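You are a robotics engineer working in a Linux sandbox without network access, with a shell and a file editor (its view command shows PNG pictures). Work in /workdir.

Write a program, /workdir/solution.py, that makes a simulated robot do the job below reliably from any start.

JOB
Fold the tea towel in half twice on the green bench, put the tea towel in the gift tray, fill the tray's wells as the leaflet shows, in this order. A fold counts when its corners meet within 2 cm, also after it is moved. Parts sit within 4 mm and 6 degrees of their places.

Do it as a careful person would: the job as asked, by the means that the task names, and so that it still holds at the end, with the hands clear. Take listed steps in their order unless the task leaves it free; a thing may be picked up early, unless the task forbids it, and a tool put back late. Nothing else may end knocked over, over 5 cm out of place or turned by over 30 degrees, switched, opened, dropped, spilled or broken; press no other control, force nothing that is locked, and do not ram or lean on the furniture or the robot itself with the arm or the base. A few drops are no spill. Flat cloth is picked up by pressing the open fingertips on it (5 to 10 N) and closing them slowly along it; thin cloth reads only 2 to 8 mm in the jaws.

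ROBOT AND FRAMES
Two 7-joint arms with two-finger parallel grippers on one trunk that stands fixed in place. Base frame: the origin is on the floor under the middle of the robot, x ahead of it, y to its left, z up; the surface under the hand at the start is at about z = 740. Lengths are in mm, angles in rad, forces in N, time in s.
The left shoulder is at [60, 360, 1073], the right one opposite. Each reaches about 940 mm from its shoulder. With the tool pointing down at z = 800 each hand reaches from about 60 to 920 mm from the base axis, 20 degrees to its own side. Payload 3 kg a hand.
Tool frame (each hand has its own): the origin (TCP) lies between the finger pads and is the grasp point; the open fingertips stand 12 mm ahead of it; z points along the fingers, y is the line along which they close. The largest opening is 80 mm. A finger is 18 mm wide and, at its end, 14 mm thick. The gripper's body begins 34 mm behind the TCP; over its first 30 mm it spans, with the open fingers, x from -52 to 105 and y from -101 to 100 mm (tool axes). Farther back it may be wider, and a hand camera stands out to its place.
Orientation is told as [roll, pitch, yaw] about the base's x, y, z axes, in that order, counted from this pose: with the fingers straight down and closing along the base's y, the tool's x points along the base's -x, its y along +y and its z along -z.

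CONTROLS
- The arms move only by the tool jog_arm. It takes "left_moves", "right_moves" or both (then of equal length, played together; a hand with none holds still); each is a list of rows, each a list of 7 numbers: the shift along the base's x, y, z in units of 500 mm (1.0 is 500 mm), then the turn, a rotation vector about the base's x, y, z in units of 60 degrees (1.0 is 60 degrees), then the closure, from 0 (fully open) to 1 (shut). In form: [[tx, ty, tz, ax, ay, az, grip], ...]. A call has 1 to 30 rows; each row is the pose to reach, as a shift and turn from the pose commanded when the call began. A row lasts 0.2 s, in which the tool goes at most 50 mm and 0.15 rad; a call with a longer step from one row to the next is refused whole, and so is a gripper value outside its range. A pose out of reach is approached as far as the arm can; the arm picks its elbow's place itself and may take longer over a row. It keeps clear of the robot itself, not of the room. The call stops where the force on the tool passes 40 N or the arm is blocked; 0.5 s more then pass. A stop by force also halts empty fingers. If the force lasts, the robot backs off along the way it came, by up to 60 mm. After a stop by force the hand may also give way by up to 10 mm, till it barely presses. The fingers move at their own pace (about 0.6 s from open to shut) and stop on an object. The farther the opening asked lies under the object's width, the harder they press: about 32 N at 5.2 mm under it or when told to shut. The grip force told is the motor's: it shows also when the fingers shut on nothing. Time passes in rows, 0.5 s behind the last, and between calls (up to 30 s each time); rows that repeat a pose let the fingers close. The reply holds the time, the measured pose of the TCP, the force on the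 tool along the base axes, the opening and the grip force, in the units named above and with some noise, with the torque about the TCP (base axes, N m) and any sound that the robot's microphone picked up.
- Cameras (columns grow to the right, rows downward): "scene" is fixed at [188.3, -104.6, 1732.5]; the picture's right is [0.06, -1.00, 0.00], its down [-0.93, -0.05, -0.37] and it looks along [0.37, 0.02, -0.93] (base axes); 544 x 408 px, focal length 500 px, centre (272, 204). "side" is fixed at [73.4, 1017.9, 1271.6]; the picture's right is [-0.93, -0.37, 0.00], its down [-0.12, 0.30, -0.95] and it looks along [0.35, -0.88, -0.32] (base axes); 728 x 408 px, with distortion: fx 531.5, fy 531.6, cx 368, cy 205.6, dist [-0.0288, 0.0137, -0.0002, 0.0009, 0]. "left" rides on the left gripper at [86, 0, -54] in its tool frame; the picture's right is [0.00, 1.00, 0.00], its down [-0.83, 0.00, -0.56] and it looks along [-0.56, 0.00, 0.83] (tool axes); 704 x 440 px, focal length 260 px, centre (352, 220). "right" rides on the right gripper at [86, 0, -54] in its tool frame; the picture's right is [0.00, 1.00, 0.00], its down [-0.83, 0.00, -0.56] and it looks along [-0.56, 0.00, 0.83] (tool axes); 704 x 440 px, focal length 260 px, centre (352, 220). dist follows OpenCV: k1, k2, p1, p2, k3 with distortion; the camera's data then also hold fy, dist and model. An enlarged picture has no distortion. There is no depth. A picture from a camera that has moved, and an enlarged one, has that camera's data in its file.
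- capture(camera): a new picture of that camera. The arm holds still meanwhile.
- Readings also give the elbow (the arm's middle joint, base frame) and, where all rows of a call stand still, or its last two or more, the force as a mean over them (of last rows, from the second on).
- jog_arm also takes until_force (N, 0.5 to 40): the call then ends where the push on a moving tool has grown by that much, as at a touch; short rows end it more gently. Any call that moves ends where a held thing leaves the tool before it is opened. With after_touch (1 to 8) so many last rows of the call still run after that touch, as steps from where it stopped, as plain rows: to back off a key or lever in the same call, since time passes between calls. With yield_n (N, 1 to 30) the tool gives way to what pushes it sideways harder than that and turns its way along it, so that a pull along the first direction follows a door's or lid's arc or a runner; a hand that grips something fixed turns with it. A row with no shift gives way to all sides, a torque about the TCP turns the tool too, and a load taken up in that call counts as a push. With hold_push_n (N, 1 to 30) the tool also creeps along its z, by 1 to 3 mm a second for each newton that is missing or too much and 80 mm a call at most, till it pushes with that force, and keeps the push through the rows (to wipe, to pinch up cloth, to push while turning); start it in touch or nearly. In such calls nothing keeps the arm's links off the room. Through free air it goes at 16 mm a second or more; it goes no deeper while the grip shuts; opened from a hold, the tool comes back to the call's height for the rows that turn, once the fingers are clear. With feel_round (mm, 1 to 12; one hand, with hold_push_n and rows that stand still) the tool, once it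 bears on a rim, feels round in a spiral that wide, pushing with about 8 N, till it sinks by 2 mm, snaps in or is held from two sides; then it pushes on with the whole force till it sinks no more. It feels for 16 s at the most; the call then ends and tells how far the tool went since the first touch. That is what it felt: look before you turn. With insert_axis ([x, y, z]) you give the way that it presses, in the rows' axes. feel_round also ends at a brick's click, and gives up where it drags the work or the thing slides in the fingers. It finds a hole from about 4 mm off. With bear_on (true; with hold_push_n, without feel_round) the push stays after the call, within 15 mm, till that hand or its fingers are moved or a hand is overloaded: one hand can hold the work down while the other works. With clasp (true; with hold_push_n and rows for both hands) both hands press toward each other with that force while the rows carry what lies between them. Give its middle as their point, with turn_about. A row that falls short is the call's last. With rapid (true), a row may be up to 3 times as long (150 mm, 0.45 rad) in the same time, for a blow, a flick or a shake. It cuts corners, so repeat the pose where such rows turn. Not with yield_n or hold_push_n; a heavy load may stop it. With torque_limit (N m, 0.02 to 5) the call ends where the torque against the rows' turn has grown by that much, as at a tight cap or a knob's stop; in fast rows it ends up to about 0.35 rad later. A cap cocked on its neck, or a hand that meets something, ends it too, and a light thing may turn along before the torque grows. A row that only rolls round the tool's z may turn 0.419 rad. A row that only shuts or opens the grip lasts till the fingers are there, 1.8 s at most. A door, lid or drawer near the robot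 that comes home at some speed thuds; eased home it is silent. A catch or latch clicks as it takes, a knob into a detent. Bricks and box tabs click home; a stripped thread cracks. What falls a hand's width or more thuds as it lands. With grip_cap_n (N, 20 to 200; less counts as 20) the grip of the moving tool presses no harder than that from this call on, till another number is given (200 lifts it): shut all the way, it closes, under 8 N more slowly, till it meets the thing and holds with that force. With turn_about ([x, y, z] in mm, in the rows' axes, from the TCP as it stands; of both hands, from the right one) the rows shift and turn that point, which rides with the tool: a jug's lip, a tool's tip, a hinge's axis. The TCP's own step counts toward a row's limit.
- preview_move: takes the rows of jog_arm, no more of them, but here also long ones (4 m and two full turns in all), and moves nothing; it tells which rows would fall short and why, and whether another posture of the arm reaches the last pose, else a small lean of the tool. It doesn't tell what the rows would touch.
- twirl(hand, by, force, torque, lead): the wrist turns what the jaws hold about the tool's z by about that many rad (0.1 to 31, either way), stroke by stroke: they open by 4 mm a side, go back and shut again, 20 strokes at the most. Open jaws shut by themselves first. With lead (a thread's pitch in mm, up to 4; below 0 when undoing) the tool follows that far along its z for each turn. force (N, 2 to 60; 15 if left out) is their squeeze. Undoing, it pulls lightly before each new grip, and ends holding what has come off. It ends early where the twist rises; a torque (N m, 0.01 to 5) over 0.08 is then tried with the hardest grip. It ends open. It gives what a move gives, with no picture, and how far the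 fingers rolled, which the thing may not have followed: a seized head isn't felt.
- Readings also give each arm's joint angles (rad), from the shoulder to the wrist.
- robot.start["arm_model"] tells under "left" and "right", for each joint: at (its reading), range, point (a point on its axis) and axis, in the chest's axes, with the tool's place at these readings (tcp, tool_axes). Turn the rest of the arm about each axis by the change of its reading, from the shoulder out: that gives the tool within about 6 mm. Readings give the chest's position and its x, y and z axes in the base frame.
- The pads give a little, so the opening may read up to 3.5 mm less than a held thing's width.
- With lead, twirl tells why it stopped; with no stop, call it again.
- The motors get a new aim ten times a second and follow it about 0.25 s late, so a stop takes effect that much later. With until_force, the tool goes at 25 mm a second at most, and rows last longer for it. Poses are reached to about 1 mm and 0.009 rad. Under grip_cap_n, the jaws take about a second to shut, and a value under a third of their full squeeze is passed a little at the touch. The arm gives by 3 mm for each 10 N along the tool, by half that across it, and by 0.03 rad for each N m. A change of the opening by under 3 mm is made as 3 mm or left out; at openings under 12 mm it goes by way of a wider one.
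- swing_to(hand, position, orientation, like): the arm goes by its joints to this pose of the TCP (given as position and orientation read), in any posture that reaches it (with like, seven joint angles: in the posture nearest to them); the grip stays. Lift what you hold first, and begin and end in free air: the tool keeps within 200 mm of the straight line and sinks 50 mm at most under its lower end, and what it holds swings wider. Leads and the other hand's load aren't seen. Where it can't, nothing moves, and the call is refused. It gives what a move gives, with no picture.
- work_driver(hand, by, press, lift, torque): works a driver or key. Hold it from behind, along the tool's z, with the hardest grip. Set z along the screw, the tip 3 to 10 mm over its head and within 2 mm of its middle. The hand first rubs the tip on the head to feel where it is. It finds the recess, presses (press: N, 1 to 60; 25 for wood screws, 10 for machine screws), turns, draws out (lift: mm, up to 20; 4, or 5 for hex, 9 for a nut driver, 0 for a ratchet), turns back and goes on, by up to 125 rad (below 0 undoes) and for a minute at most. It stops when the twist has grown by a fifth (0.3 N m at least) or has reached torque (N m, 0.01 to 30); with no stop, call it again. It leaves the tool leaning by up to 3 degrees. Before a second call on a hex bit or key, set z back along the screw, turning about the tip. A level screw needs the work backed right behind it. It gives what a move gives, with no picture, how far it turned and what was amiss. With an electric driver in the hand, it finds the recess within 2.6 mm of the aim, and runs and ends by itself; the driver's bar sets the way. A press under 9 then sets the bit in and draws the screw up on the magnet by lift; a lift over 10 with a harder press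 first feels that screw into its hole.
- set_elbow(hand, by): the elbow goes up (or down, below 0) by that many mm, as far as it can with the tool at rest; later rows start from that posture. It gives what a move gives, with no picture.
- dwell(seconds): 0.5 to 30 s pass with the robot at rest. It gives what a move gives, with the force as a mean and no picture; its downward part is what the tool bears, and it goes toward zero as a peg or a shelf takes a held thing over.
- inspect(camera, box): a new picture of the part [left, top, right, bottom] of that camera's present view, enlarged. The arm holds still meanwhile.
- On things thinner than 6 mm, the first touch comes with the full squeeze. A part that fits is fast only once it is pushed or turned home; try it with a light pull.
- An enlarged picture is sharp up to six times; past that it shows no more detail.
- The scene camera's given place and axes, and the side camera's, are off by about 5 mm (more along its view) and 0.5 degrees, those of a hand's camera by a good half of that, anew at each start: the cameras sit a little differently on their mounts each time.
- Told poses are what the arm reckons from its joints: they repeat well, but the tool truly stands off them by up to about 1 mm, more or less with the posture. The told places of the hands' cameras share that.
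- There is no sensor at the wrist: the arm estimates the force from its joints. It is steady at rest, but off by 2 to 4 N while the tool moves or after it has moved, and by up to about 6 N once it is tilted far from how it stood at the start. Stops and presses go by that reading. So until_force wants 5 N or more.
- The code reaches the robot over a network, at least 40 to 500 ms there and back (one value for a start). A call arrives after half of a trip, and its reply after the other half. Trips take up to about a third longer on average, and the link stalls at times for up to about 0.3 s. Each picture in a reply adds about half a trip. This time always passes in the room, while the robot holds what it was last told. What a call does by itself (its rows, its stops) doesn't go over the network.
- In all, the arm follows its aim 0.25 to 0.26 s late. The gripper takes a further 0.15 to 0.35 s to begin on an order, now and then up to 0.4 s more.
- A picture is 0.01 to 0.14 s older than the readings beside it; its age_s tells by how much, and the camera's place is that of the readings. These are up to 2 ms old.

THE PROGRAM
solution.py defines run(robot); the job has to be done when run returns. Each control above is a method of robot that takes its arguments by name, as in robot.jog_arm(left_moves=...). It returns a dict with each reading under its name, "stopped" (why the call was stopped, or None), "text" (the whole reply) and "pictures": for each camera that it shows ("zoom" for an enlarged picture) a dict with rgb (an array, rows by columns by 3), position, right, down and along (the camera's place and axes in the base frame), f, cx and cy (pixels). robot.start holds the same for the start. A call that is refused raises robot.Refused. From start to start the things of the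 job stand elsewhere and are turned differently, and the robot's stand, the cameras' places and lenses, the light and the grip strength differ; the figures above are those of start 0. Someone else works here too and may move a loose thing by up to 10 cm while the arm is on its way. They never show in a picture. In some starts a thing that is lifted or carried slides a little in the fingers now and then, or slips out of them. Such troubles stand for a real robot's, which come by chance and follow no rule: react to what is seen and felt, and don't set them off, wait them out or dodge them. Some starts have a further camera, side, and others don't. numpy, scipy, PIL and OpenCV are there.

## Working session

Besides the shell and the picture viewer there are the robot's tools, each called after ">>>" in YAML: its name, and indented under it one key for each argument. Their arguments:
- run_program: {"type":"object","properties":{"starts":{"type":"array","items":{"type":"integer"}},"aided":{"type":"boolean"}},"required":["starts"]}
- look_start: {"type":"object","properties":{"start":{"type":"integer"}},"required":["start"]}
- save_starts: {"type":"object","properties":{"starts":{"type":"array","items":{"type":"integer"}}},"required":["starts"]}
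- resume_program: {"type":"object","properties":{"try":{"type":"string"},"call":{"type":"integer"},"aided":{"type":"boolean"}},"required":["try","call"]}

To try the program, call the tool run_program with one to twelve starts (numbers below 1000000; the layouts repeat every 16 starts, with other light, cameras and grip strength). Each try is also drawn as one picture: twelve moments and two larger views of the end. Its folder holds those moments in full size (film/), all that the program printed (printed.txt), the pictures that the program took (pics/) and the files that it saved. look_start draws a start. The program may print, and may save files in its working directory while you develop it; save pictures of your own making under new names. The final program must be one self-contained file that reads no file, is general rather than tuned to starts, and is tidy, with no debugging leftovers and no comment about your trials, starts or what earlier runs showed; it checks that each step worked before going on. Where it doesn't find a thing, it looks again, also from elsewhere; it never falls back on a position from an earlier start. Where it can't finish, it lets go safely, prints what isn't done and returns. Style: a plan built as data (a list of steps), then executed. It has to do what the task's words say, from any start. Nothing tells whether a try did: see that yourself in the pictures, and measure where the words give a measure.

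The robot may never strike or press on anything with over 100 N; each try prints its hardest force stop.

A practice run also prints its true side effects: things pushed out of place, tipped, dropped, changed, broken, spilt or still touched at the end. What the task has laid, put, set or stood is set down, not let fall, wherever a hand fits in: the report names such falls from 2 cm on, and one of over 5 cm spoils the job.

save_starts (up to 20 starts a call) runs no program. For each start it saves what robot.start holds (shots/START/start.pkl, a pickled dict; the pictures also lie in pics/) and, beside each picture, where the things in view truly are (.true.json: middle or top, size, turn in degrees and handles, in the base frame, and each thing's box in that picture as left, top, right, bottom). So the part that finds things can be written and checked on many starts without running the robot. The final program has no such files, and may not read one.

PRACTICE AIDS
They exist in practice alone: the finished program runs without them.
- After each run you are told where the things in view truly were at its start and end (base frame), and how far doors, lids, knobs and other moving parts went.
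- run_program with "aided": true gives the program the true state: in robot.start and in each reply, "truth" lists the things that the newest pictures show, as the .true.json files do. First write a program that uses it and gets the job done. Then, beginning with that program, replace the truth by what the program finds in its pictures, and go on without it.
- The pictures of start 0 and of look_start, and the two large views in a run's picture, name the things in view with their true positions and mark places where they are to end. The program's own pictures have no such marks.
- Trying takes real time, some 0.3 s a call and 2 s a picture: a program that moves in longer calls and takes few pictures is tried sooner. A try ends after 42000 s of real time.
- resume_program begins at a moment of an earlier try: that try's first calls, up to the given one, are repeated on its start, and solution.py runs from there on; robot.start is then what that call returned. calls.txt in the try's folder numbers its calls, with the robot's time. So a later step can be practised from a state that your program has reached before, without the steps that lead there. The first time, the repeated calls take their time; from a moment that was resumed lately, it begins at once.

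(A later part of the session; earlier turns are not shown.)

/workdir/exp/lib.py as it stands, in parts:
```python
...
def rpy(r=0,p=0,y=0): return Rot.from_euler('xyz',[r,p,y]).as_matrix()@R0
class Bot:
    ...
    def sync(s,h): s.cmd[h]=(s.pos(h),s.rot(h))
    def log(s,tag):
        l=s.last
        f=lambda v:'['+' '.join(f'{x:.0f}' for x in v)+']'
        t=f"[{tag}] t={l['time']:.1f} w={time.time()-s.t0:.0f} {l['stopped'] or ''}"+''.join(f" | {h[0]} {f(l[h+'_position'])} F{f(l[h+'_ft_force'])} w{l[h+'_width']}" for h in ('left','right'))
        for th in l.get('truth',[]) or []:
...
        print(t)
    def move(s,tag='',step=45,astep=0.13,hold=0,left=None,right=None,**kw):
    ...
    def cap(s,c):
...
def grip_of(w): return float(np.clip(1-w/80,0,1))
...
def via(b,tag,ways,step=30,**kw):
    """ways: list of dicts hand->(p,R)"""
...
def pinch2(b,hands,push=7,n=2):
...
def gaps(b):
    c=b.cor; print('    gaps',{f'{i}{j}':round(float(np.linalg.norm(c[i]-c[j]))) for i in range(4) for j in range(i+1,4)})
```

View /workdir/v/a.png

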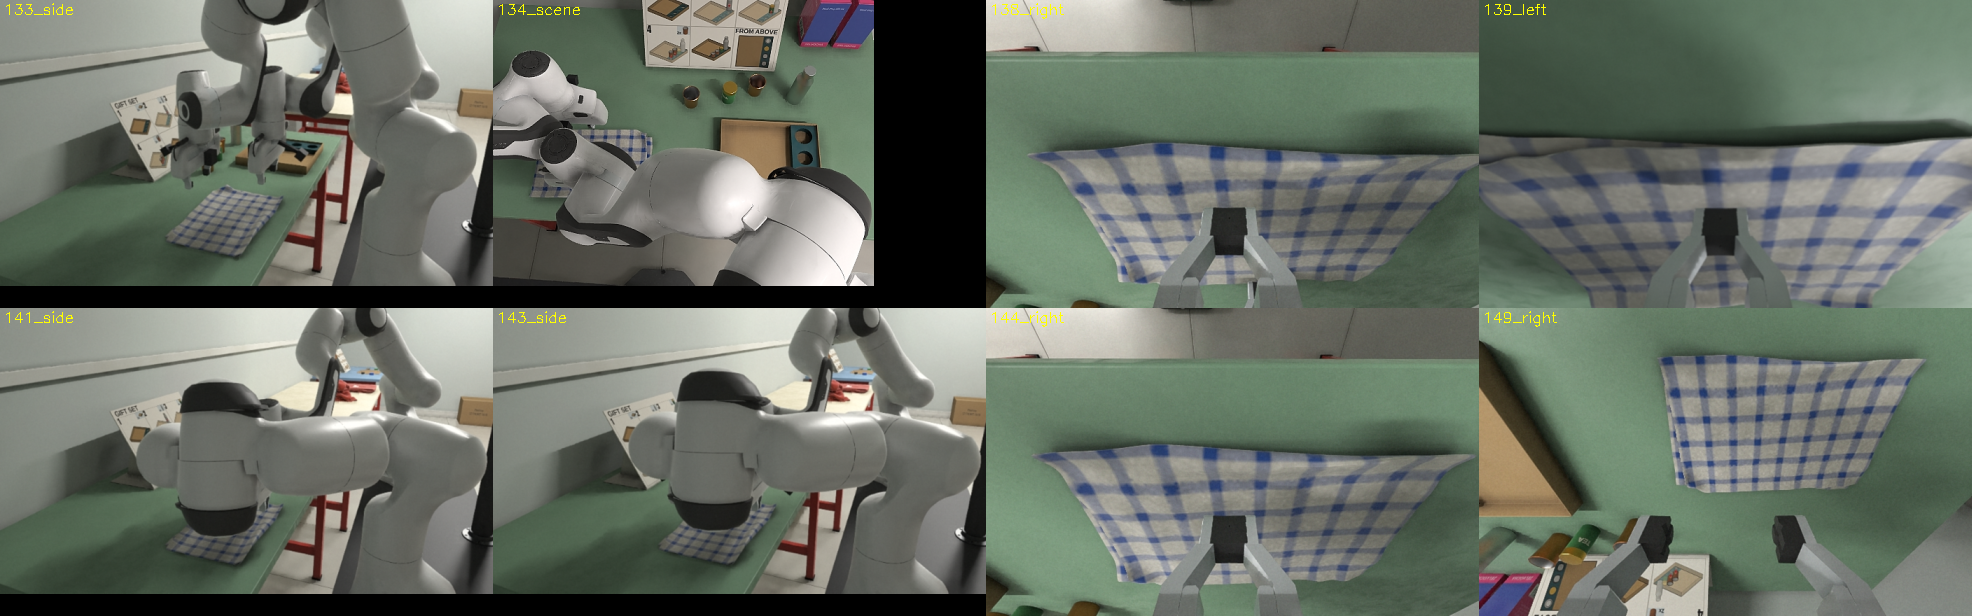

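```bash
cd /workdir && ls && ls exp && cat exp/lib.py && cat common.py && cat sh.py
```

```text
common.py
exp
kin.py
pics
runs
sh.py
shots
solution.py
start0
v
e1.py
e10.py
e11.py
e2.py
e3.py
e4.py
e5.py
e6.py
e7.py
e8.py
e9.py
lib.py
import time, math
import numpy as np, cv2
from scipy.spatial.transform import Rotation as Rot, Slerp
R0=np.diag([-1.,1.,-1.])
def rpy(r=0,p=0,y=0): return Rot.from_euler('xyz',[r,p,y]).as_matrix()@R0
class Bot:
    def __init__(s,robot):
        s.r=robot; s.last=robot.start; s.cmd={}; s.grip={}
        for h in ('left','right'):
            s.sync(h); s.grip[h]=0.0 if s.last[h+'_width']>40 else 1.0
        s.t0=time.time()
    def pos(s,h): return np.array(s.last[h+'_position'],float)
    def rot(s,h): return rpy(*s.last[h+'_orientation'])
    def sync(s,h): s.cmd[h]=(s.pos(h),s.rot(h))
    def log(s,tag):
        l=s.last
        f=lambda v:'['+' '.join(f'{x:.0f}' for x in v)+']'
        t=f"[{tag}] t={l['time']:.1f} w={time.time()-s.t0:.0f} {l['stopped'] or ''}"+''.join(f" | {h[0]} {f(l[h+'_position'])} F{f(l[h+'_ft_force'])} w{l[h+'_width']}" for h in ('left','right'))
        for th in l.get('truth',[]) or []:
            if th.get('name')=='tea towel': t+='\n      '+' '.join(f(c) for c in th['own_corners'])+f" open {th['lies_open']} top {th['top_z']}"; s.cor=np.array(th['own_corners'])
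        print(t)
    def move(s,tag='',step=45,astep=0.13,hold=0,left=None,right=None,**kw):
        tg={h:t for h,t in (('left',left),('right',right)) if t is not None}
        n=1; full={}
        for h,t in tg.items():
            p0,Ra=s.cmd[h]
            p=np.array(t[0],float) if t[0] is not None else p0
            R=t[1] if len(t)>1 and t[1] is not None else Ra
            g=t[2] if len(t)>2 else s.grip[h]
            full[h]=(p0,Ra,p,R,g)
            n=max(n,math.ceil(np.linalg.norm(p-p0)/step),math.ceil(Rot.from_matrix(R@Ra.T).magnitude()/astep))
        fr=[(i+1)/n for i in range(n)]+[1.0]*hold
        done=0.0
        while fr:
            part,fr=fr[:30],fr[30:]
            rows={}
            for h,(p0,Ra,p,R,g) in full.items():
                rv=Rot.from_matrix(R@Ra.T).as_rotvec()
                rows[h+'_moves']=[[*map(float,(p-p0)*(f-done)/500),*map(float,rv*(f-done)/(math.pi/3)),float(g)] for f in part]
            s.last=s.r.jog_arm(**rows,**kw); done=part[-1]
            if s.last['stopped']: break
        for h,(p0,Ra,p,R,g) in full.items():
            s.grip[h]=g
            if s.last['stopped'] or 'hold_push_n' in kw or (np.linalg.norm(s.pos(h)-p)>2.5 and p[2]>775): s.sync(h)
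            else: s.cmd[h]=(p,R)
        s.log(tag); return s.last
    def cap(s,c):
        r=s.r.capture(camera=c); s.last={**s.last,**r}; return r['pictures'][c]
    def zoom(s,c,box):
        r=s.r.inspect(camera=c,box=[int(b) for b in box]); s.last={**s.last,**r}; return r['pictures']['zoom']
    def thing(s,name):
        return [t for t in s.last['truth'] if t['name']==name]
def look_rot(d,up):
    d=np.array(d,float); d/=np.linalg.norm(d)
    r=np.cross(d,up); r/=np.linalg.norm(r); dn=np.cross(d,r)
    C=np.array([[0,1,0],[-0.5646*0-0.8253,0,-0.5646],[-0.5646,0,0.8253]]).T
    return np.array([r,dn,d]).T@C.T

def grip_of(w): return float(np.clip(1-w/80,0,1))
def pinch(b,hands,w=40,push=7,n=8):
    b.move('over',**{h:([p[0],p[1],800],R,grip_of(w)) for h,(p,R) in hands.items()})
    b.move('near',**{h:([p[0],p[1],760],R,grip_of(w)) for h,(p,R) in hands.items()})
    for h in hands:
        g0=grip_of(w)
        rows=[[0,0,0,0,0,0,g0]]*4+[[0,0,0,0,0,0,g0+(1-g0)*(i+1)/n] for i in range(n)]
        b.last=b.r.jog_arm(**{h+'_moves':rows},hold_push_n=push); b.sync(h); b.grip[h]=1.0; b.log('pinch '+h)
def zoom_at(b,cam,P,half):
    p=b.r.start['pictures'][cam]; d=np.array(P)-p['position']; z=d@p['along']
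    u=p['cx']+p['f']*(d@p['right'])/z; v=p['cy']+p['f']*(d@p['down'])/z; r=p['f']*half/z
    H,W=p['rgb'].shape[:2]
    return b.zoom(cam,[max(0,u-r*W/H),max(0,v-r),min(W,u+r*W/H),min(H,v+r)])

def ori(close_dir,tilt=0.0):
    return rpy(0,-tilt,close_dir-math.pi/2)
def peek(b,h,P,yaw=0,z=830):
    d=np.array([math.cos(yaw),math.sin(yaw)])
    b.move('peek',**{h:([*(np.array(P[:2])+d*15),z],rpy(0,0,yaw),0.0)}); b.cap(h)
def path(b,tag,pts,hold=0,**kw):
    """pts: list of dicts hand->(p,R,g), one per row"""
    while pts:
        part,pts=pts[:30],pts[30:]
        rows={}
        for h in part[0]:
            p0,Ra=b.cmd[h]
            rows[h+'_moves']=[[*map(float,(np.array(q[h][0])-p0)/500),*map(float,Rot.from_matrix(q[h][1]@Ra.T).as_rotvec()/(math.pi/3)),float(q[h][2])] for q in part]
        b.last=b.r.jog_arm(**rows,**kw)
        for h in part[0]:
            b.cmd[h]=(np.array(part[-1][h][0],float),part[-1][h][1]); b.grip[h]=part[-1][h][2]
            if b.last['stopped']: b.sync(h)
        if b.last['stopped']: break
    b.log(tag)
def via(b,tag,ways,step=30,**kw):
    """ways: list of dicts hand->(p,R)"""
    cur={h:b.cmd[h] for h in ways[0]}; pts=[]
    for w in ways:
        w={h:(np.array(t[0],float),t[1] if len(t)>1 and t[1] is not None else cur[h][1]) for h,t in w.items()}
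        n=max(max(1,math.ceil(np.linalg.norm(w[h][0]-cur[h][0])/step),math.ceil(Rot.from_matrix(w[h][1]@cur[h][1].T).magnitude()/0.13)) for h in w)
        for i in range(1,n+1):
            pts.append({h:(cur[h][0]+(w[h][0]-cur[h][0])*i/n,Rot.from_rotvec(Rot.from_matrix(w[h][1]@cur[h][1].T).as_rotvec()*i/n).as_matrix()@cur[h][1],b.grip[h]) for h in w})
        cur=w
    path(b,tag,pts,**kw)
def pinch2(b,hands,push=7,n=2):
    b.move('over',**{h:([p[0],p[1],790],R,grip_of(w)) for h,(p,R,w) in hands.items()})
    b.move('near',**{h:([p[0],p[1],757],R,grip_of(w)) for h,(p,R,w) in hands.items()})
    rows={}
    for h,(p,R,w) in hands.items():
        g0=grip_of(w)
        rows[h+'_moves']=[[0,0,0,0,0,0,g0]]*5+[[0,0,0,0,0,0,g0+(1-g0)*(i+1)/n] for i in range(n)]
    b.last=b.r.jog_arm(**rows,hold_push_n=push)
    for h in hands:
        b.sync(h); b.grip[h]=1.0; b.cmd[h][0][2]-=2
    b.log('pinch')
def close_look(b,h,P,yaw):
    d=np.array([math.cos(yaw),math.sin(yaw)])
    b.move('peek',**{h:([*(np.array(P[:2])+d*12),820],rpy(0,0,yaw),0.0)}); b.cap(h)
def wrap(a,c=0): return (a-c+math.pi/2)%math.pi-math.pi/2+c
def gaps(b):
    c=b.cor; print('    gaps',{f'{i}{j}':round(float(np.linalg.norm(c[i]-c[j]))) for i in range(4) for j in range(i+1,4)})
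import numpy as np, cv2, json, pickle, glob
from PIL import Image
def load_start(s):
    return pickle.load(open(f'/workdir/shots/{s}/start.pkl','rb'))
def truth(s):
    seen=[]
    for f in sorted(glob.glob(f'/workdir/shots/{s}/pics/*.true.json')):
        for t in json.load(open(f))['things']:
            t=dict(t); t.pop('box',None)
            if t not in seen: seen.append(t)
    return seen
def load_pic(png):
    p=json.load(open(png[:-4]+'.json'))
    for k in ('position','right','down','along','dist'):
        if k in p: p[k]=np.array(p[k],float)
    p['rgb']=np.array(Image.open(png).convert('RGB'))
    return p
def proj(p,X):
    X=np.asarray(X,float); d=X-p['position']
    z=d@p['along']; x=d@p['right']/z; y=d@p['down']/z
    if 'dist' in p and p['dist'] is not None:
        k1,k2,p1,p2,k3=p['dist']; r2=x*x+y*y
        g=1+k1*r2+k2*r2*r2+k3*r2**3
        x,y=x*g+2*p1*x*y+p2*(r2+2*x*x), y*g+p1*(r2+2*y*y)+2*p2*x*y
    return np.stack([p['cx']+p['f']*x,p['cy']+p.get('fy',p['f'])*y],-1)
def ortho(p,x0,x1,y0,y1,z,res=1.0):
    xs=np.arange(x1,x0,-res); ys=np.arange(y1,y0,-res)
    X,Y=np.meshgrid(xs,ys,indexing='ij')
    uv=proj(p,np.stack([X,Y,np.full_like(X,z)],-1)).astype(np.float32)
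    return cv2.remap(p['rgb'],uv[...,0]-0.5,uv[...,1]-0.5,cv2.INTER_CUBIC)
def sheet(ims,cols,path):
    h=max(i.shape[0] for i in ims); w=max(i.shape[1] for i in ims)
    rows=(len(ims)+cols-1)//cols
    S=np.zeros((rows*h,cols*w,3),np.uint8)
    for k,i in enumerate(ims):
        if i.ndim==2: i=np.dstack([i]*3)
        S[(k//cols)*h:(k//cols)*h+i.shape[0],(k%cols)*w:(k%cols)*w+i.shape[1]]=i
    Image.fromarray(S).save(path)
import sys
from common import *
r=sys.argv[1]; cols=int(sys.argv[2]); sc=float(sys.argv[3]); names=sys.argv[4:]
fs=sorted(glob.glob(f'runs/{r}/pics/*.png'))
if names: fs=[f for f in fs if any(f.split('/')[-1].startswith(n) or n in f.split('/')[-1][3:] for n in names)]
ims=[]
for f in fs:
    im=cv2.resize(np.array(Image.open(f).convert('RGB'))[:,:704],None,fx=sc,fy=sc,interpolation=cv2.INTER_AREA)
    cv2.putText(im,f.split('/')[-1][:-4],(3,14),0,0.5,(255,255,0)); ims.append(im)
sheet(ims,cols,'v/a.png')
```

```bash
cd /workdir && cat kin.py && for f in exp/e9.py exp/e10.py exp/e11.py; do echo "#### $f"; cat $f; done; ls tries 2>/dev/null || ls
```

```text
import numpy as np, pickle
from scipy.spatial.transform import Rotation as Rot
R0=np.diag([-1.,1.,-1.])
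def rpy(r=0,p=0,y=0): return Rot.from_euler('xyz',[r,p,y]).as_matrix()@R0
D=pickle.load(open('/workdir/shots/0/start.pkl','rb'))
class Arm:
    def __init__(s,h):
        m=D['arm_model'][h]; s.at=np.array(m['at']); s.rng=np.array(m['range']); s.P=np.array(m['point'])+[0,0,1073]; s.A=np.array(m['axis']); s.A/=np.linalg.norm(s.A,axis=1)[:,None]
        s.tcp=np.array(m['tcp'])+[0,0,1073]; s.R=np.array(m['tool_axes']).T
    def fk(s,q):
        R=np.eye(3); t=np.zeros(3); P=[];A=[]
        for i in range(7):
            P.append(R@s.P[i]+t); A.append(R@s.A[i])
            Q=Rot.from_rotvec(s.A[i]*(q[i]-s.at[i])).as_matrix()
            t=t+R@(s.P[i]-Q@s.P[i]); R=R@Q
        return R@s.tcp+t,R@s.R,np.array(P),np.array(A)
    def ik(s,p,R,q=None,n=80):
        q=s.at.copy() if q is None else q.copy()
        for it in range(n):
            t,Rt,P,A=s.fk(q)
            e=np.r_[(p-t)/300,Rot.from_matrix(R@Rt.T).as_rotvec()]
            if np.linalg.norm(e)<2e-3: return q,True
            J=np.vstack([np.cross(A,t-P).T/300,A.T])
            e=e*min(1,0.4/np.linalg.norm(e))
            q=np.clip(q+J.T@np.linalg.solve(J@J.T+1e-3*np.eye(6),e),s.rng[:,0]+.02,s.rng[:,1]-.02)
        return q,False
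if __name__=='__main__':
    a=Arm('right')
    for z in (755,900,1100,1250,1350,1400,1450):
        out=[]
        for tilt in (0,0.35,0.6,0.9,1.57):
            best=None;lo=None
            for r in range(200,1000,20):
                q,ok=a.ik(np.array([60+r,-360,z]),rpy(0,-tilt,0))
                if ok: best=r; lo=lo or r
            out.append((tilt,lo,best))
        print(z,out)
#### exp/e9.py
def gaps(b):
    c=b.cor; print('    gaps',{f'{i}{j}':round(float(np.linalg.norm(c[i]-c[j]))) for i in range(4) for j in range(i+1,4)})
def run(robot):
    b=Bot(robot); b.log('start'); c=b.cor[:,:2]
    e=(c[3]-c[0]); e/=np.linalg.norm(e); n=np.array([-e[1],e[0]]); a=math.atan2(e[1],e[0])
    mr=(c[0]+c[3])/2; pr=mr+n*20; pl=mr+n*298
    Rr=rpy(0,0,a+math.pi/2); Rl=rpy(0,0,a-math.pi/2)
    b.move('go',left=([*pl,900],Rl),right=([*pr,900],Rr))
    pinch2(b,{'right':(pr,Rr,40),'left':(pl,Rl,40)})
    b.cap('right'); b.cap('left')
    Rr=rpy(0,0,math.pi/2); Rl=rpy(0,0,-math.pi/2)
    W=lambda x,z:dict(right=([x,50,z],Rr),left=([x,328,z],Rl))
    via(b,'lift',[dict(right=([*pr,900],),left=([*pl,900],)),W(620,1000),W(700,1000)]+[W(700,1000)]*3)
    b.cap('side')
    via(b,'lay',[W(690,965),W(620,935),W(430,775),W(390,762)])
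    gaps(b); b.cap('side'); b.cap('right')
    b.move('open',right=(None,None,0.3),left=(None,None,0.3))
    b.move('up',left=([390,328,850],),right=([390,50,850],)); gaps(b)
    b.cap('side')
    b.move('look',left=([420,190,1050],rpy()),right=([400,-250,1000],rpy()))
    b.cap('left'); gaps(b)
#### exp/e10.py
def run(robot):
    b=Bot(robot); b.log('start'); c=b.cor[:,:2]
    m1=(c[2]+c[3])/2; m0=c[0]+[-10,159]
    e=(m1-m0); e/=np.linalg.norm(e); a=math.atan2(e[1],e[0])
    pr=m0+e*25; pl=m1-e*20; D=np.linalg.norm(pl-pr)
    Rr=rpy(0,0,a); Rl=rpy(0,0,a)
    b.move('go',left=([*pl,900],Rl),right=([*pr,900],Rr))
    pinch2(b,{'right':(pr,Rr,40),'left':(pl,Rl,40)})
    W=lambda y,z:dict(right=([370,y,z],rpy()),left=([370+D,y,z],rpy()))
    via(b,'lift',[dict(right=([*pr,880],),left=([*pl,880],)),W(250,935)]+[W(250,935)]*3)
    b.cap('side')
    via(b,'lay',[W(240,900),W(180,875),W(50,775),W(10,762)])
    b.move('open',right=(None,None,0.3),left=(None,None,0.3))
    b.move('up',left=([370+D,10,850],),right=([370,10,850],)); gaps(b)
    b.move('look',left=([500,400,1050],rpy()),right=([450,80,1050],rpy()))
    b.cap('right')
    c=b.cor[:,:2]; m=c.mean(0)-[0,80]; e=(c[2]+c[3]-c[0]-c[1]); a=math.atan2(e[1],e[0])
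    R=rpy(0,0,a+math.pi/2)
    pinch2(b,{'right':(m,R,40)}); b.cap('right'); gaps(b)
    V=lambda x,z:dict(right=([x,m[1],z],rpy(0,0,math.pi/2)))
    via(b,'lift',[dict(right=([*m,900],)),V(620,1000),V(700,1000)]+[V(700,1000)]*3); gaps(b)
    b.cap('side')
    via(b,'lay',[V(690,965),V(620,935),V(430,775),V(390,764)])
    gaps(b); b.cap('side'); b.cap('scene')
    b.move('open',right=(None,None,0.3))
    b.move('up',right=([390,m[1],850],)); gaps(b)
    b.move('look',right=([440,m[1],950],rpy()))
    b.cap('right')
#### exp/e11.py
def run(robot):
    b=Bot(robot); b.log('start'); c=b.cor[:,:2]
    ym=c[:,1].mean()
    pr=np.array([392,ym]); pl=np.array([560,ym])
    Rr=rpy(0,0,0); Rl=rpy(0,0,-math.pi+0.001)
    b.move('go',left=([560,ym+150,900],rpy(0,0,-1.6)),right=([392,ym-150,900],Rr))
    b.move('go',left=([560,ym+100,900],Rl))
    r=b.move('go',left=([*pl,850],Rl),right=([*pr,850],Rr)); print(r['text'][-900:])
    b.cap('side'); b.cap('scene')
    pinch2(b,{'right':(pr,Rr,66),'left':(pl,Rl,66)},n=3); gaps(b)
    b.cap('right'); b.cap('left')
    W=lambda y,z:dict(right=([392,y,z],),left=([560,y,z],))
    via(b,'lift',[W(ym,880),W(250,930)]+[W(250,930)]*3); gaps(b)
    b.cap('side')
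    via(b,'lay',[W(240,890),W(180,865),W(70,780),W(30,768)])
    gaps(b); b.cap('side'); b.cap('right')
    b.move('open',right=(None,None,0.3),left=(None,None,0.3))
    b.move('up',left=([560,30,870],),right=([392,30,870],)); gaps(b)
    b.move('look',left=([560,400,1000],),right=([440,100,950],rpy()))
    b.cap('right'); gaps(b)
common.py
exp
kin.py
pics
runs
sh.py
shots
solution.py
start0
v
```

```bash
cd /workdir && ls runs && cat runs/011_start0/calls.txt | tail -40; cat runs/012_start0/calls.txt | tail -30; ls runs/013_start0; cat runs/013_start0/printed.txt | tail -40
```

```text
002_start0
003_start0
004_start0
004_start6
005_start0
006_start0
007_start0
008_start0
009_start0
010_start0
011_start0
012_start0
013_start0
56 111.9 s capture
57 113.5 s jog_arm
58 115.3 s jog_arm
59 115.4 s capture
60 115.5 s capture
61 118.7 s jog_arm
62 122.4 s jog_arm
63 122.4 s inspect
64 125.5 s jog_arm
65 125.5 s inspect
66 129.2 s jog_arm
67 129.2 s inspect
68 132.1 s jog_arm
69 135.2 s jog_arm
70 135.3 s inspect
71 138.3 s jog_arm
72 139.2 s jog_arm
73 146.8 s jog_arm
74 146.8 s capture
75 149.7 s jog_arm
76 149.7 s capture
77 150.9 s jog_arm
78 151.9 s jog_arm
79 153.7 s jog_arm
80 158.2 s jog_arm
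81 159.3 s jog_arm
82 160.2 s jog_arm
83 167.6 s jog_arm
84 167.7 s capture
85 167.8 s capture
86 171.6 s jog_arm
87 171.7 s capture
88 175.5 s jog_arm
89 175.6 s capture
90 175.7 s capture
91 177.1 s jog_arm
92 178.3 s jog_arm
93 178.4 s capture
94 181.8 s jog_arm
95 181.8 s capture
74 146.8 s capture
75 149.7 s jog_arm
76 149.7 s capture
77 150.9 s jog_arm
78 151.9 s jog_arm
79 153.7 s jog_arm
80 157.9 s jog_arm
81 159.2 s jog_arm
82 160.1 s jog_arm
83 168.3 s jog_arm
84 171.2 s jog_arm
85 171.3 s capture
86 175.1 s jog_arm
87 176.5 s jog_arm
88 178.2 s jog_arm
89 181.2 s jog_arm
90 181.3 s capture
91 184.5 s jog_arm
92 185.4 s jog_arm
93 193.2 s jog_arm
94 193.2 s capture
95 196.9 s jog_arm
96 197.0 s capture
97 200.8 s jog_arm
98 200.9 s capture
99 201.0 s capture
100 202.4 s jog_arm
101 203.5 s jog_arm
102 206.7 s jog_arm
103 206.8 s capture
calls.txt
film
film.png
pics
printed.txt
solution.py
      [580 17 741] [583 335 741] [584 351 742] [593 34 744] open 0.5 top 758.0
[go] t=192.0 w=11  | l [561 216 866] F[0 0 -1] w79.7 | r [392 127 869] F[1 -1 1] w79.5
      [580 17 741] [583 335 741] [584 351 742] [593 34 744] open 0.5 top 758.0
ft_joint angles: [-0.66, 0.44, 0.909, 2.297, -0.593, 0.651, -2.442]
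left_elbow: [243.1, 418.9, 1337.1]
left hand out of reach, approached as far as the arm can: row 3 (row 3: the arm would meet the other arm; short by 8.0 mm and 0.0 rad)
right_position: [392.4, 127.2, 868.7]
right_orientation: [-0.002, 0.0, 0.002]
right_ft_force: [0.6, -1.0, 1.2]
right_torque: [0.27, 0.03, 0.0]
right_width: 79.5
right_finger_force: 0.2
right_joint angles: [0.545, 0.454, 0.435, 2.065, -0.298, 0.682, 1.171]
right_elbow: [218.0, -223.9, 1324.0]
right hand out of reach, approached as far as the arm can: row 3 (row 3: the arm would meet the other arm; short by 21.0 mm and 0.0 rad)
left joints allow a turn about the tool's z of: [1.396, 0.0]
right joints allow a turn about the tool's z of: [1.396, -4.538]
chest position: [-0.1, 0.2, 1072.9]
chest axes: [[1.0, 0.0, 0.0001], [0.0, 1.0, 0.0], [-0.0001, 0.0, 1.0]]
[over] t=194.2 w=13 stopped in row 3 (left hand): the arm was blocked (arm near the other arm); the commanded pose is now the measured one | l [562 208 843] F[0 0 -2] w65.7 | r [394 143 843] F[1 -1 1] w65.5
      [580 17 741] [583 335 741] [584 351 742] [593 34 744] open 0.5 top 758.0
[near] t=195.9 w=15  | l [559 193 795] F[0 -1 -1] w65.7 | r [391 157 817] F[0 0 1] w65.5
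      [580 17 741] [583 335 741] [584 351 742] [593 34 744] open 0.5 top 758.0
[pinch] t=198.9 w=19  | l [559 193 775] F[-1 -0 -1] w0.0 | r [391 158 803] F[1 1 1] w0.0
      [580 17 741] [583 335 741] [584 351 742] [593 34 744] open 0.5 top 758.0
    gaps {'01': 318, '02': 334, '03': 22, '12': 16, '13': 301, '23': 317}
[lift] t=200.6 w=22 stopped in row 2 (left hand): the arm was blocked (arm near the other arm); the commanded pose is now the measured one | l [559 192 786] F[-0 -1 -1] w0.0 | r [390 160 810] F[-0 1 1] w0.0
      [580 17 741] [583 335 741] [584 351 742] [593 34 744] open 0.5 top 758.0
    gaps {'01': 318, '02': 334, '03': 22, '12': 16, '13': 301, '23': 317}
[lay] t=201.6 w=25  | l [560 204 811] F[0 -0 -0] w0.0 | r [391 164 813] F[0 0 1] w0.0
      [580 17 741] [583 335 741] [584 351 742] [593 34 744] open 0.5 top 758.0
    gaps {'01': 318, '02': 334, '03': 22, '12': 16, '13': 301, '23': 317}
[open] t=203.2 w=27  | l [560 204 811] F[0 -0 -0] w55.9 | r [391 164 813] F[0 0 1] w55.7
      [580 17 741] [583 335 741] [584 351 742] [593 34 744] open 0.5 top 758.0
[up] t=204.4 w=29  | l [559 204 914] F[-0 1 -1] w55.9 | r [390 163 915] F[1 -1 0] w55.7
      [580 17 741] [583 335 741] [584 351 742] [593 34 744] open 0.5 top 758.0
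    gaps {'01': 318, '02': 334, '03': 22, '12': 16, '13': 301, '23': 317}
[look] t=206.0 w=30  | l [560 400 999] F[0 -0 -1] w55.9 | r [440 101 950] F[0 0 1] w55.7
      [580 17 741] [583 335 741] [584 351 742] [593 34 744] open 0.5 top 758.0
    gaps {'01': 318, '02': 334, '03': 22, '12': 16, '13': 301, '23': 317}
```

View /workdir/start0/pics/000_scene.png

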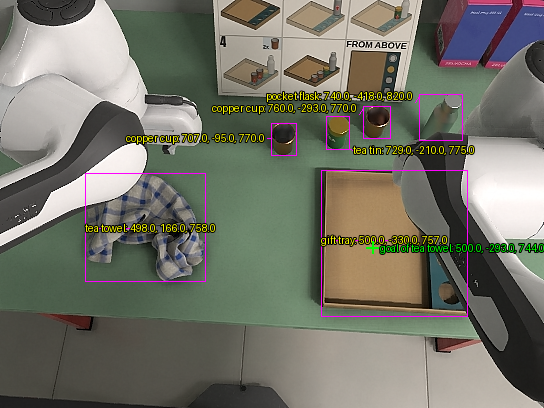

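```bash
cd /workdir && cat > exp/e12.py <<'EOF'
def unpinch(b,h,w,push=7,n=2):
    g0=grip_of(w)
    rows=[[0,0,0,0,0,0,1.0]]*3+[[0,0,0,0,0,0,1+(g0-1)*(i+1)/n] for i in range(n)]
    b.last=b.r.jog_arm(**{h+'_moves':rows},hold_push_n=push); b.sync(h); b.grip[h]=g0; b.cmd[h][0][2]-=2; b.log('unpinch')
def run(robot):
    b=Bot(robot); b.log('start')
    b.move('go',left=([420,500,1050],rpy()),right=([480,120,900],rpy()))
    for w,push,n in ((70,7,3),(40,14,3),(70,14,6)):
        print('TEST',w,push,n)
        c=b.cor[:,:2]; m=c.mean(0)-[100,0]
        pinch2(b,{'right':(m,rpy(),w)},push=push,n=n); b.cap('right')
        unpinch(b,'right',w,push=push,n=2); b.cap('right')
        b.move('up',right=([*m,830],)); b.cap('right'); gaps(b)
EOF
cat exp/lib.py exp/e12.py > solution.py
```

```text
(no output)
```

>>> resume_program:
  try: "011_start0"
  call: 94
  aided: true

```text
start 0: the program ran to its end; ended at 226 s after 25 calls; force stops 0; side effects: none; picture: runs/014_start0/film.png
truly, at the start (base frame, mm): tea towel middle [498.0, 166.0, 758.0], its own corners [[425.0, 119.0, 741.0], [477.0, 52.0, 741.0], [505.0, 241.0, 741.0], [437.0, 270.0, 742.0]], 26% lying open; green bench top [695.0, -50.0, 740.0], turned 90.0 degrees; gift tray top [500.0, -293.0, 744.0], turned 90.0 degrees; copper cup middle [760.0, -293.0, 770.0], turned -135.0 degrees; copper cup middle [707.0, -95.0, 770.0], turned 84.0 degrees; tea tin middle [729.0, -210.0, 775.0], turned -135.0 degrees; pocket flask middle [740.0, -418.0, 820.0], turned -178.0 degrees; gift tray middle [500.0, -330.0, 757.0], turned -90.0 degrees
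truly, at the end (base frame, mm): tea towel middle [491.0, 179.0, 743.0], its own corners [[567.0, 11.0, 741.0], [583.0, 326.0, 741.0], [589.0, 339.0, 744.0], [590.0, 39.0, 741.0]], 47% lying open; green bench top [695.0, -50.0, 740.0], turned 90.0 degrees; copper cup middle [760.0, -293.0, 770.0], turned -135.0 degrees; copper cup middle [707.0, -95.0, 770.0], turned 84.0 degrees; tea tin middle [729.0, -210.0, 775.0], turned -135.0 degrees; pocket flask middle [740.0, -418.0, 820.0], turned -178.0 degrees
[593 34 744] open 0.5 top 758.0
[pinch] t=192.6 w=21  | l [421 498 1050] F[1 -1 -0] w79.7 | r [486 185 754] F[1 -1 6] w9.5
      [565 38 741] [579 321 741] [578 335 744] [593 57 741] open 0.43 top 774.0
[unpinch] t=199.5 w=43  | l [421 498 1050] F[1 -1 -0] w79.7 | r [486 186 753] F[-0 0 6] w69.9
      [568 18 741] [583 337 741] [586 352 743] [598 37 741] open 0.49 top 756.0
[up] t=200.7 w=47  | l [421 498 1050] F[1 -2 -0] w79.7 | r [485 182 829] F[0 0 1] w70.3
      [568 18 741] [583 337 741] [586 352 743] [598 37 741] open 0.49 top 756.0
    gaps {'01': 319, '02': 334, '03': 36, '12': 15, '13': 300, '23': 315}
TEST 40 14 3
[over] t=202.1 w=49  | l [421 499 1050] F[0 -1 0] w79.7 | r [483 184 789] F[0 0 0] w40.3
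      [568 18 741] [583 337 741] [586 352 743] [598 37 741] open 0.49 top 756.0
[near] t=203.0 w=51  | l [421 498 1050] F[0 -1 -0] w79.7 | r [483 184 756] F[-1 -1 0] w40.3
      [568 18 741] [583 337 741] [586 352 743] [598 37 741] open 0.49 top 756.0
[pinch] t=206.8 w=66  | l [421 498 1050] F[0 -1 0] w79.7 | r [485 187 753] F[0 1 14] w2.1
      [566 23 741] [581 334 741] [579 343 745] [592 49 741] open 0.46 top 769.0
[unpinch] t=209.1 w=75  | l [421 498 1050] F[0 -1 0] w79.7 | r [484 186 753] F[0 2 14] w38.8
      [567 9 741] [581 327 741] [583 340 744] [593 34 741] open 0.48 top 763.0
[up] t=210.1 w=78  | l [421 499 1050] F[1 -2 -0] w79.7 | r [483 184 823] F[1 -0 -0] w40.3
      [567 9 741] [581 327 741] [583 340 744] [593 34 741] open 0.48 top 763.0
    gaps {'01': 318, '02': 331, '03': 36, '12': 13, '13': 293, '23': 306}
TEST 70 14 6
[over] t=211.5 w=80  | l [421 499 1050] F[1 -2 -0] w79.7 | r [481 178 790] F[2 -0 1] w70.3
      [567 9 741] [581 327 741] [583 340 744] [593 34 741] open 0.48 top 763.0
[near] t=212.4 w=82  | l [421 498 1050] F[1 -2 0] w79.7 | r [481 177 758] F[1 0 2] w70.3
      [567 9 741] [581 327 741] [585 341 745] [593 34 741] open 0.48 top 760.0
[pinch] t=222.1 w=120  | l [421 498 1050] F[1 -2 -0] w79.7 | r [483 179 753] F[1 -2 14] w5.0
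      [567 33 741] [568 313 741] [570 326 743] [588 62 741] open 0.39 top 778.0
[unpinch] t=224.4 w=129  | l [421 498 1050] F[1 -2 -0] w79.7 | r [482 179 753] F[1 1 14] w68.7
      [567 11 741] [583 326 741] [589 339 744] [590 39 741] open 0.47 top 762.0
[up] t=225.5 w=133  | l [421 499 1050] F[1 -2 -0] w79.7 | r [480 176 825] F[2 1 0] w69.4
      [567 11 741] [583 326 741] [589 339 744] [590 39 741] open 0.47 top 762.0
    gaps {'01': 315, '02': 329, '03': 36, '12': 15, '13': 287, '23': 300}
```

```bash
cd /workdir && head -20 runs/014_start0/printed.txt && python sh.py 014_start0 3 0.7
```

```text
[start] t=181.8 w=0  | l [419 190 1048] F[-0 -2 -2] w55.6 | r [399 -251 999] F[0 0 1] w55.4
      [580 17 741] [583 335 741] [584 351 742] [593 34 744] open 0.5 top 758.0
[go] t=184.9 w=2  | l [421 498 1050] F[1 -1 -1] w79.7 | r [480 120 900] F[0 -1 0] w79.5
      [580 17 741] [583 335 741] [584 351 742] [593 34 744] open 0.5 top 758.0
TEST 70 7 3
[over] t=186.8 w=3  | l [421 498 1050] F[1 -1 -1] w79.7 | r [485 184 790] F[1 -0 1] w69.4
      [580 17 741] [583 335 741] [584 351 742] [593 34 744] open 0.5 top 758.0
[near] t=187.6 w=4  | l [421 498 1050] F[1 -1 -0] w79.7 | r [485 184 757] F[1 -0 1] w69.4
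      [580 17 741] [583 335 741] [584 351 742] [593 34 744] open 0.5 top 758.0
[pinch] t=192.6 w=21  | l [421 498 1050] F[1 -1 -0] w79.7 | r [486 185 754] F[1 -1 6] w9.5
      [565 38 741] [579 321 741] [578 335 744] [593 57 741] open 0.43 top 774.0
[unpinch] t=199.5 w=43  | l [421 498 1050] F[1 -1 -0] w79.7 | r [486 186 753] F[-0 0 6] w69.9
      [568 18 741] [583 337 741] [586 352 743] [598 37 741] open 0.49 top 756.0
[up] t=200.7 w=47  | l [421 498 1050] F[1 -2 -0] w79.7 | r [485 182 829] F[0 0 1] w70.3
      [568 18 741] [583 337 741] [586 352 743] [598 37 741] open 0.49 top 756.0
    gaps {'01': 319, '02': 334, '03': 36, '12': 15, '13': 300, '23': 315}
TEST 40 14 3
[over] t=202.1 w=49  | l [421 499 1050] F[0 -1 0] w79.7 | r [483 184 789] F[0 0 0] w40.3
      [568 18 741] [583 337 741] [586 352 743] [598 37 741] open 0.49 top 756.0
[near] t=203.0 w=51  | l [421 498 1050] F[0 -1 -0] w79.7 | r [483 184 756] F[-1 -1 0] w40.3
```

View /workdir/v/a.png

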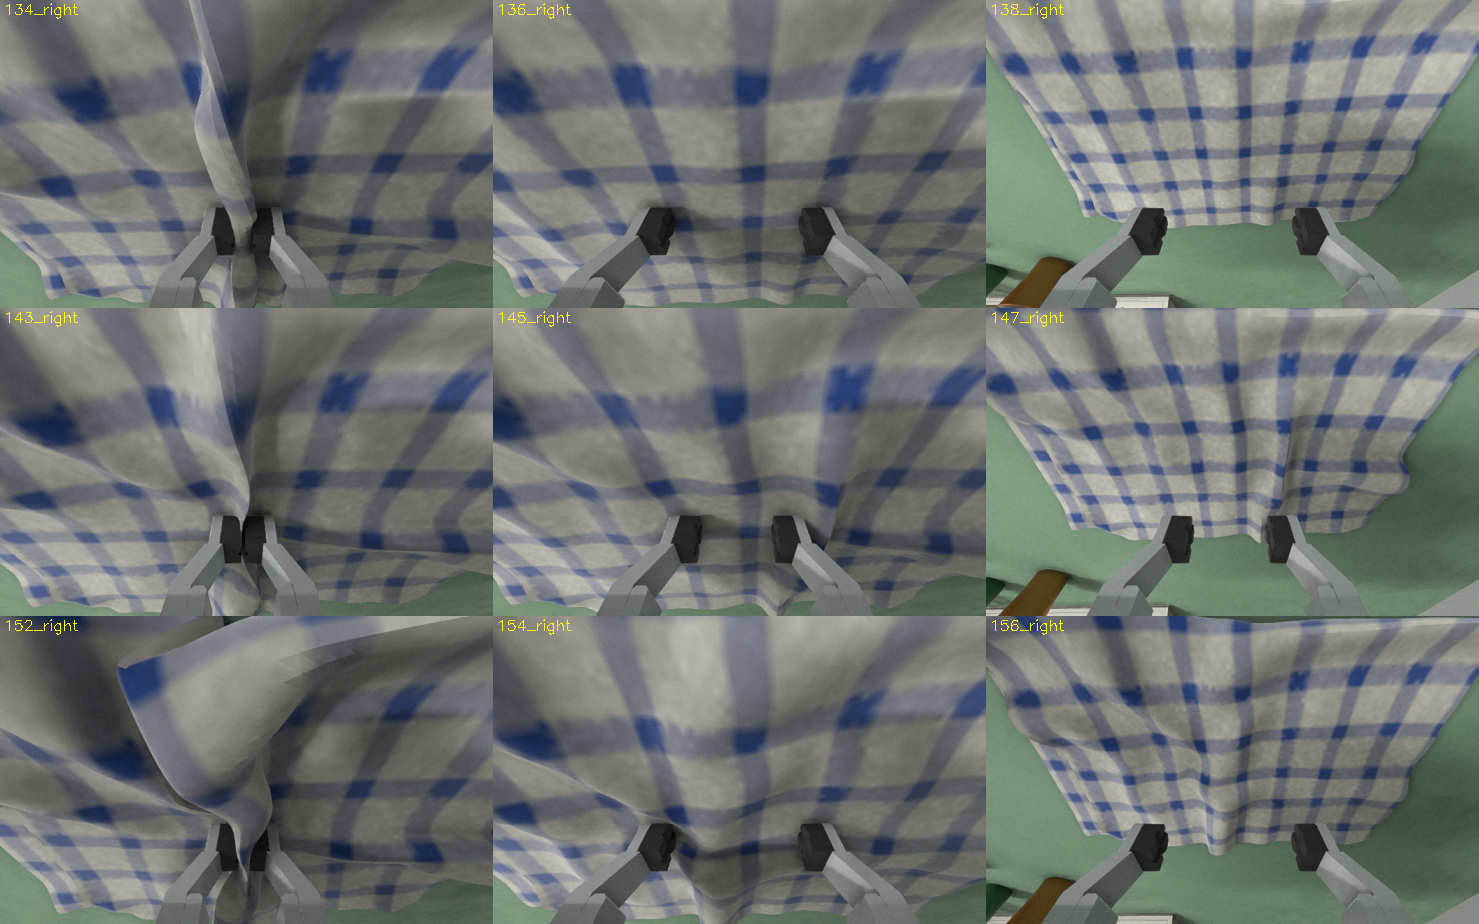

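```bash
cd /workdir && grep -v '^      ' runs/012_start0/printed.txt | head -20; sed -n 1,20p runs/012_start0/printed.txt | grep '^      ' | tail -2; cat > exp/e13.py <<'EOF'
def run(robot):
    b=Bot(robot); b.log('start')
    b.cap('right')
    c=b.cor[:,:2]; m=c.mean(0)-[0,80]; e=(c[2]+c[3]-c[0]-c[1]); a=math.atan2(e[1],e[0])
    R=rpy(0,0,a+math.pi/2)
    pinch2(b,{'right':(m,R,72)},n=3); b.cap('right'); gaps(b)
    V=lambda x,z,t=0:dict(right=([x,m[1],z],Rot.from_rotvec([0,-t,0]).as_matrix()@rpy(0,0,math.pi/2)))
    via(b,'lift',[dict(right=([*m,900],)),V(620,1000),V(700,1000)]+[V(700,1000)]*3); gaps(b)
    b.cap('side')
    via(b,'lay',[V(690,965),V(620,935),V(450,790,0.4),V(400,770,0.4)])
    gaps(b); b.cap('side'); b.cap('scene'); b.cap('right')
    b.move('open',right=(None,None,0.5))
    via(b,'up',[V(360,775,0.4),V(340,850,0)]); gaps(b)
    b.move('look',right=([480,m[1],950],rpy(),0.0))
    b.cap('right'); b.cap('side')
EOF
cat exp/lib.py exp/e13.py > solution.py
```

```text
[start] t=153.7 w=0  | l [449 399 999] F[-1 -1 -0] w79.9 | r [313 28 810] F[0 0 2] w79.9
[go] t=157.9 w=4  | l [740 206 900] F[-0 1 -1] w79.9 | r [352 171 900] F[1 -0 0] w79.9
[over] t=159.2 w=5  | l [740 206 791] F[1 -1 -1] w39.9 | r [352 171 790] F[1 -1 1] w39.9
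[near] t=160.1 w=7  | l [740 206 758] F[0 -0 -1] w39.9 | r [352 172 757] F[1 0 1] w39.9
[pinch] t=168.3 w=37  | l [741 206 754] F[0 -1 6] w2.7 | r [352 172 753] F[-0 1 7] w2.2
[lift] t=171.2 w=51  | l [758 251 932] F[-1 -1 -2] w2.7 | r [370 249 933] F[2 0 1] w2.2
[lay] t=175.1 w=69  | l [757 70 788] F[-0 0 -1] w2.7 | r [370 49 774] F[-0 0 2] w2.2
[open] t=176.5 w=73  | l [756 71 788] F[-1 1 -1] w55.7 | r [370 49 774] F[-0 0 2] w56.4
[up] t=178.2 w=74  | l [757 71 876] F[1 -1 -1] w55.7 | r [370 50 861] F[1 0 -0] w56.4
    gaps {'01': 37, '02': 456, '03': 452, '12': 426, '13': 422, '23': 6}
[look] t=181.2 w=77  | l [500 399 1050] F[0 -3 -0] w55.7 | r [450 80 1050] F[1 -0 1] w56.4
[over] t=184.5 w=81  | l [500 400 1050] F[-0 -2 -1] w55.7 | r [560 107 790] F[0 -0 1] w40.5
[near] t=185.4 w=82  | l [500 399 1050] F[0 -2 -1] w55.7 | r [560 107 758] F[0 -0 1] w40.5
[pinch] t=193.2 w=122  | l [500 399 1050] F[0 -2 -1] w55.7 | r [560 107 753] F[1 -0 8] w2.4
    gaps {'01': 37, '02': 436, '03': 434, '12': 406, '13': 404, '23': 5}
[lift] t=196.9 w=143  | l [500 400 1050] F[0 -2 -1] w55.7 | r [700 106 998] F[0 -1 -0] w2.4
    gaps {'01': 93, '02': 101, '03': 78, '12': 48, '13': 104, '23': 84}
[lay] t=200.8 w=167  | l [500 399 1050] F[0 -2 -0] w55.7 | r [389 105 762] F[1 0 2] w2.4
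    gaps {'01': 47, '02': 71, '03': 110, '12': 42, '13': 134, '23': 116}
[open] t=202.4 w=175  | l [500 400 1050] F[-0 -2 -0] w55.7 | r [389 106 762] F[1 0 2] w56.0
      [326 167 741] [356 178 760] [781 203 744] [777 198 744] open 0.51 top 773.0
      [326 167 741] [356 178 760] [781 203 744] [777 198 744] open 0.51 top 773.0
```

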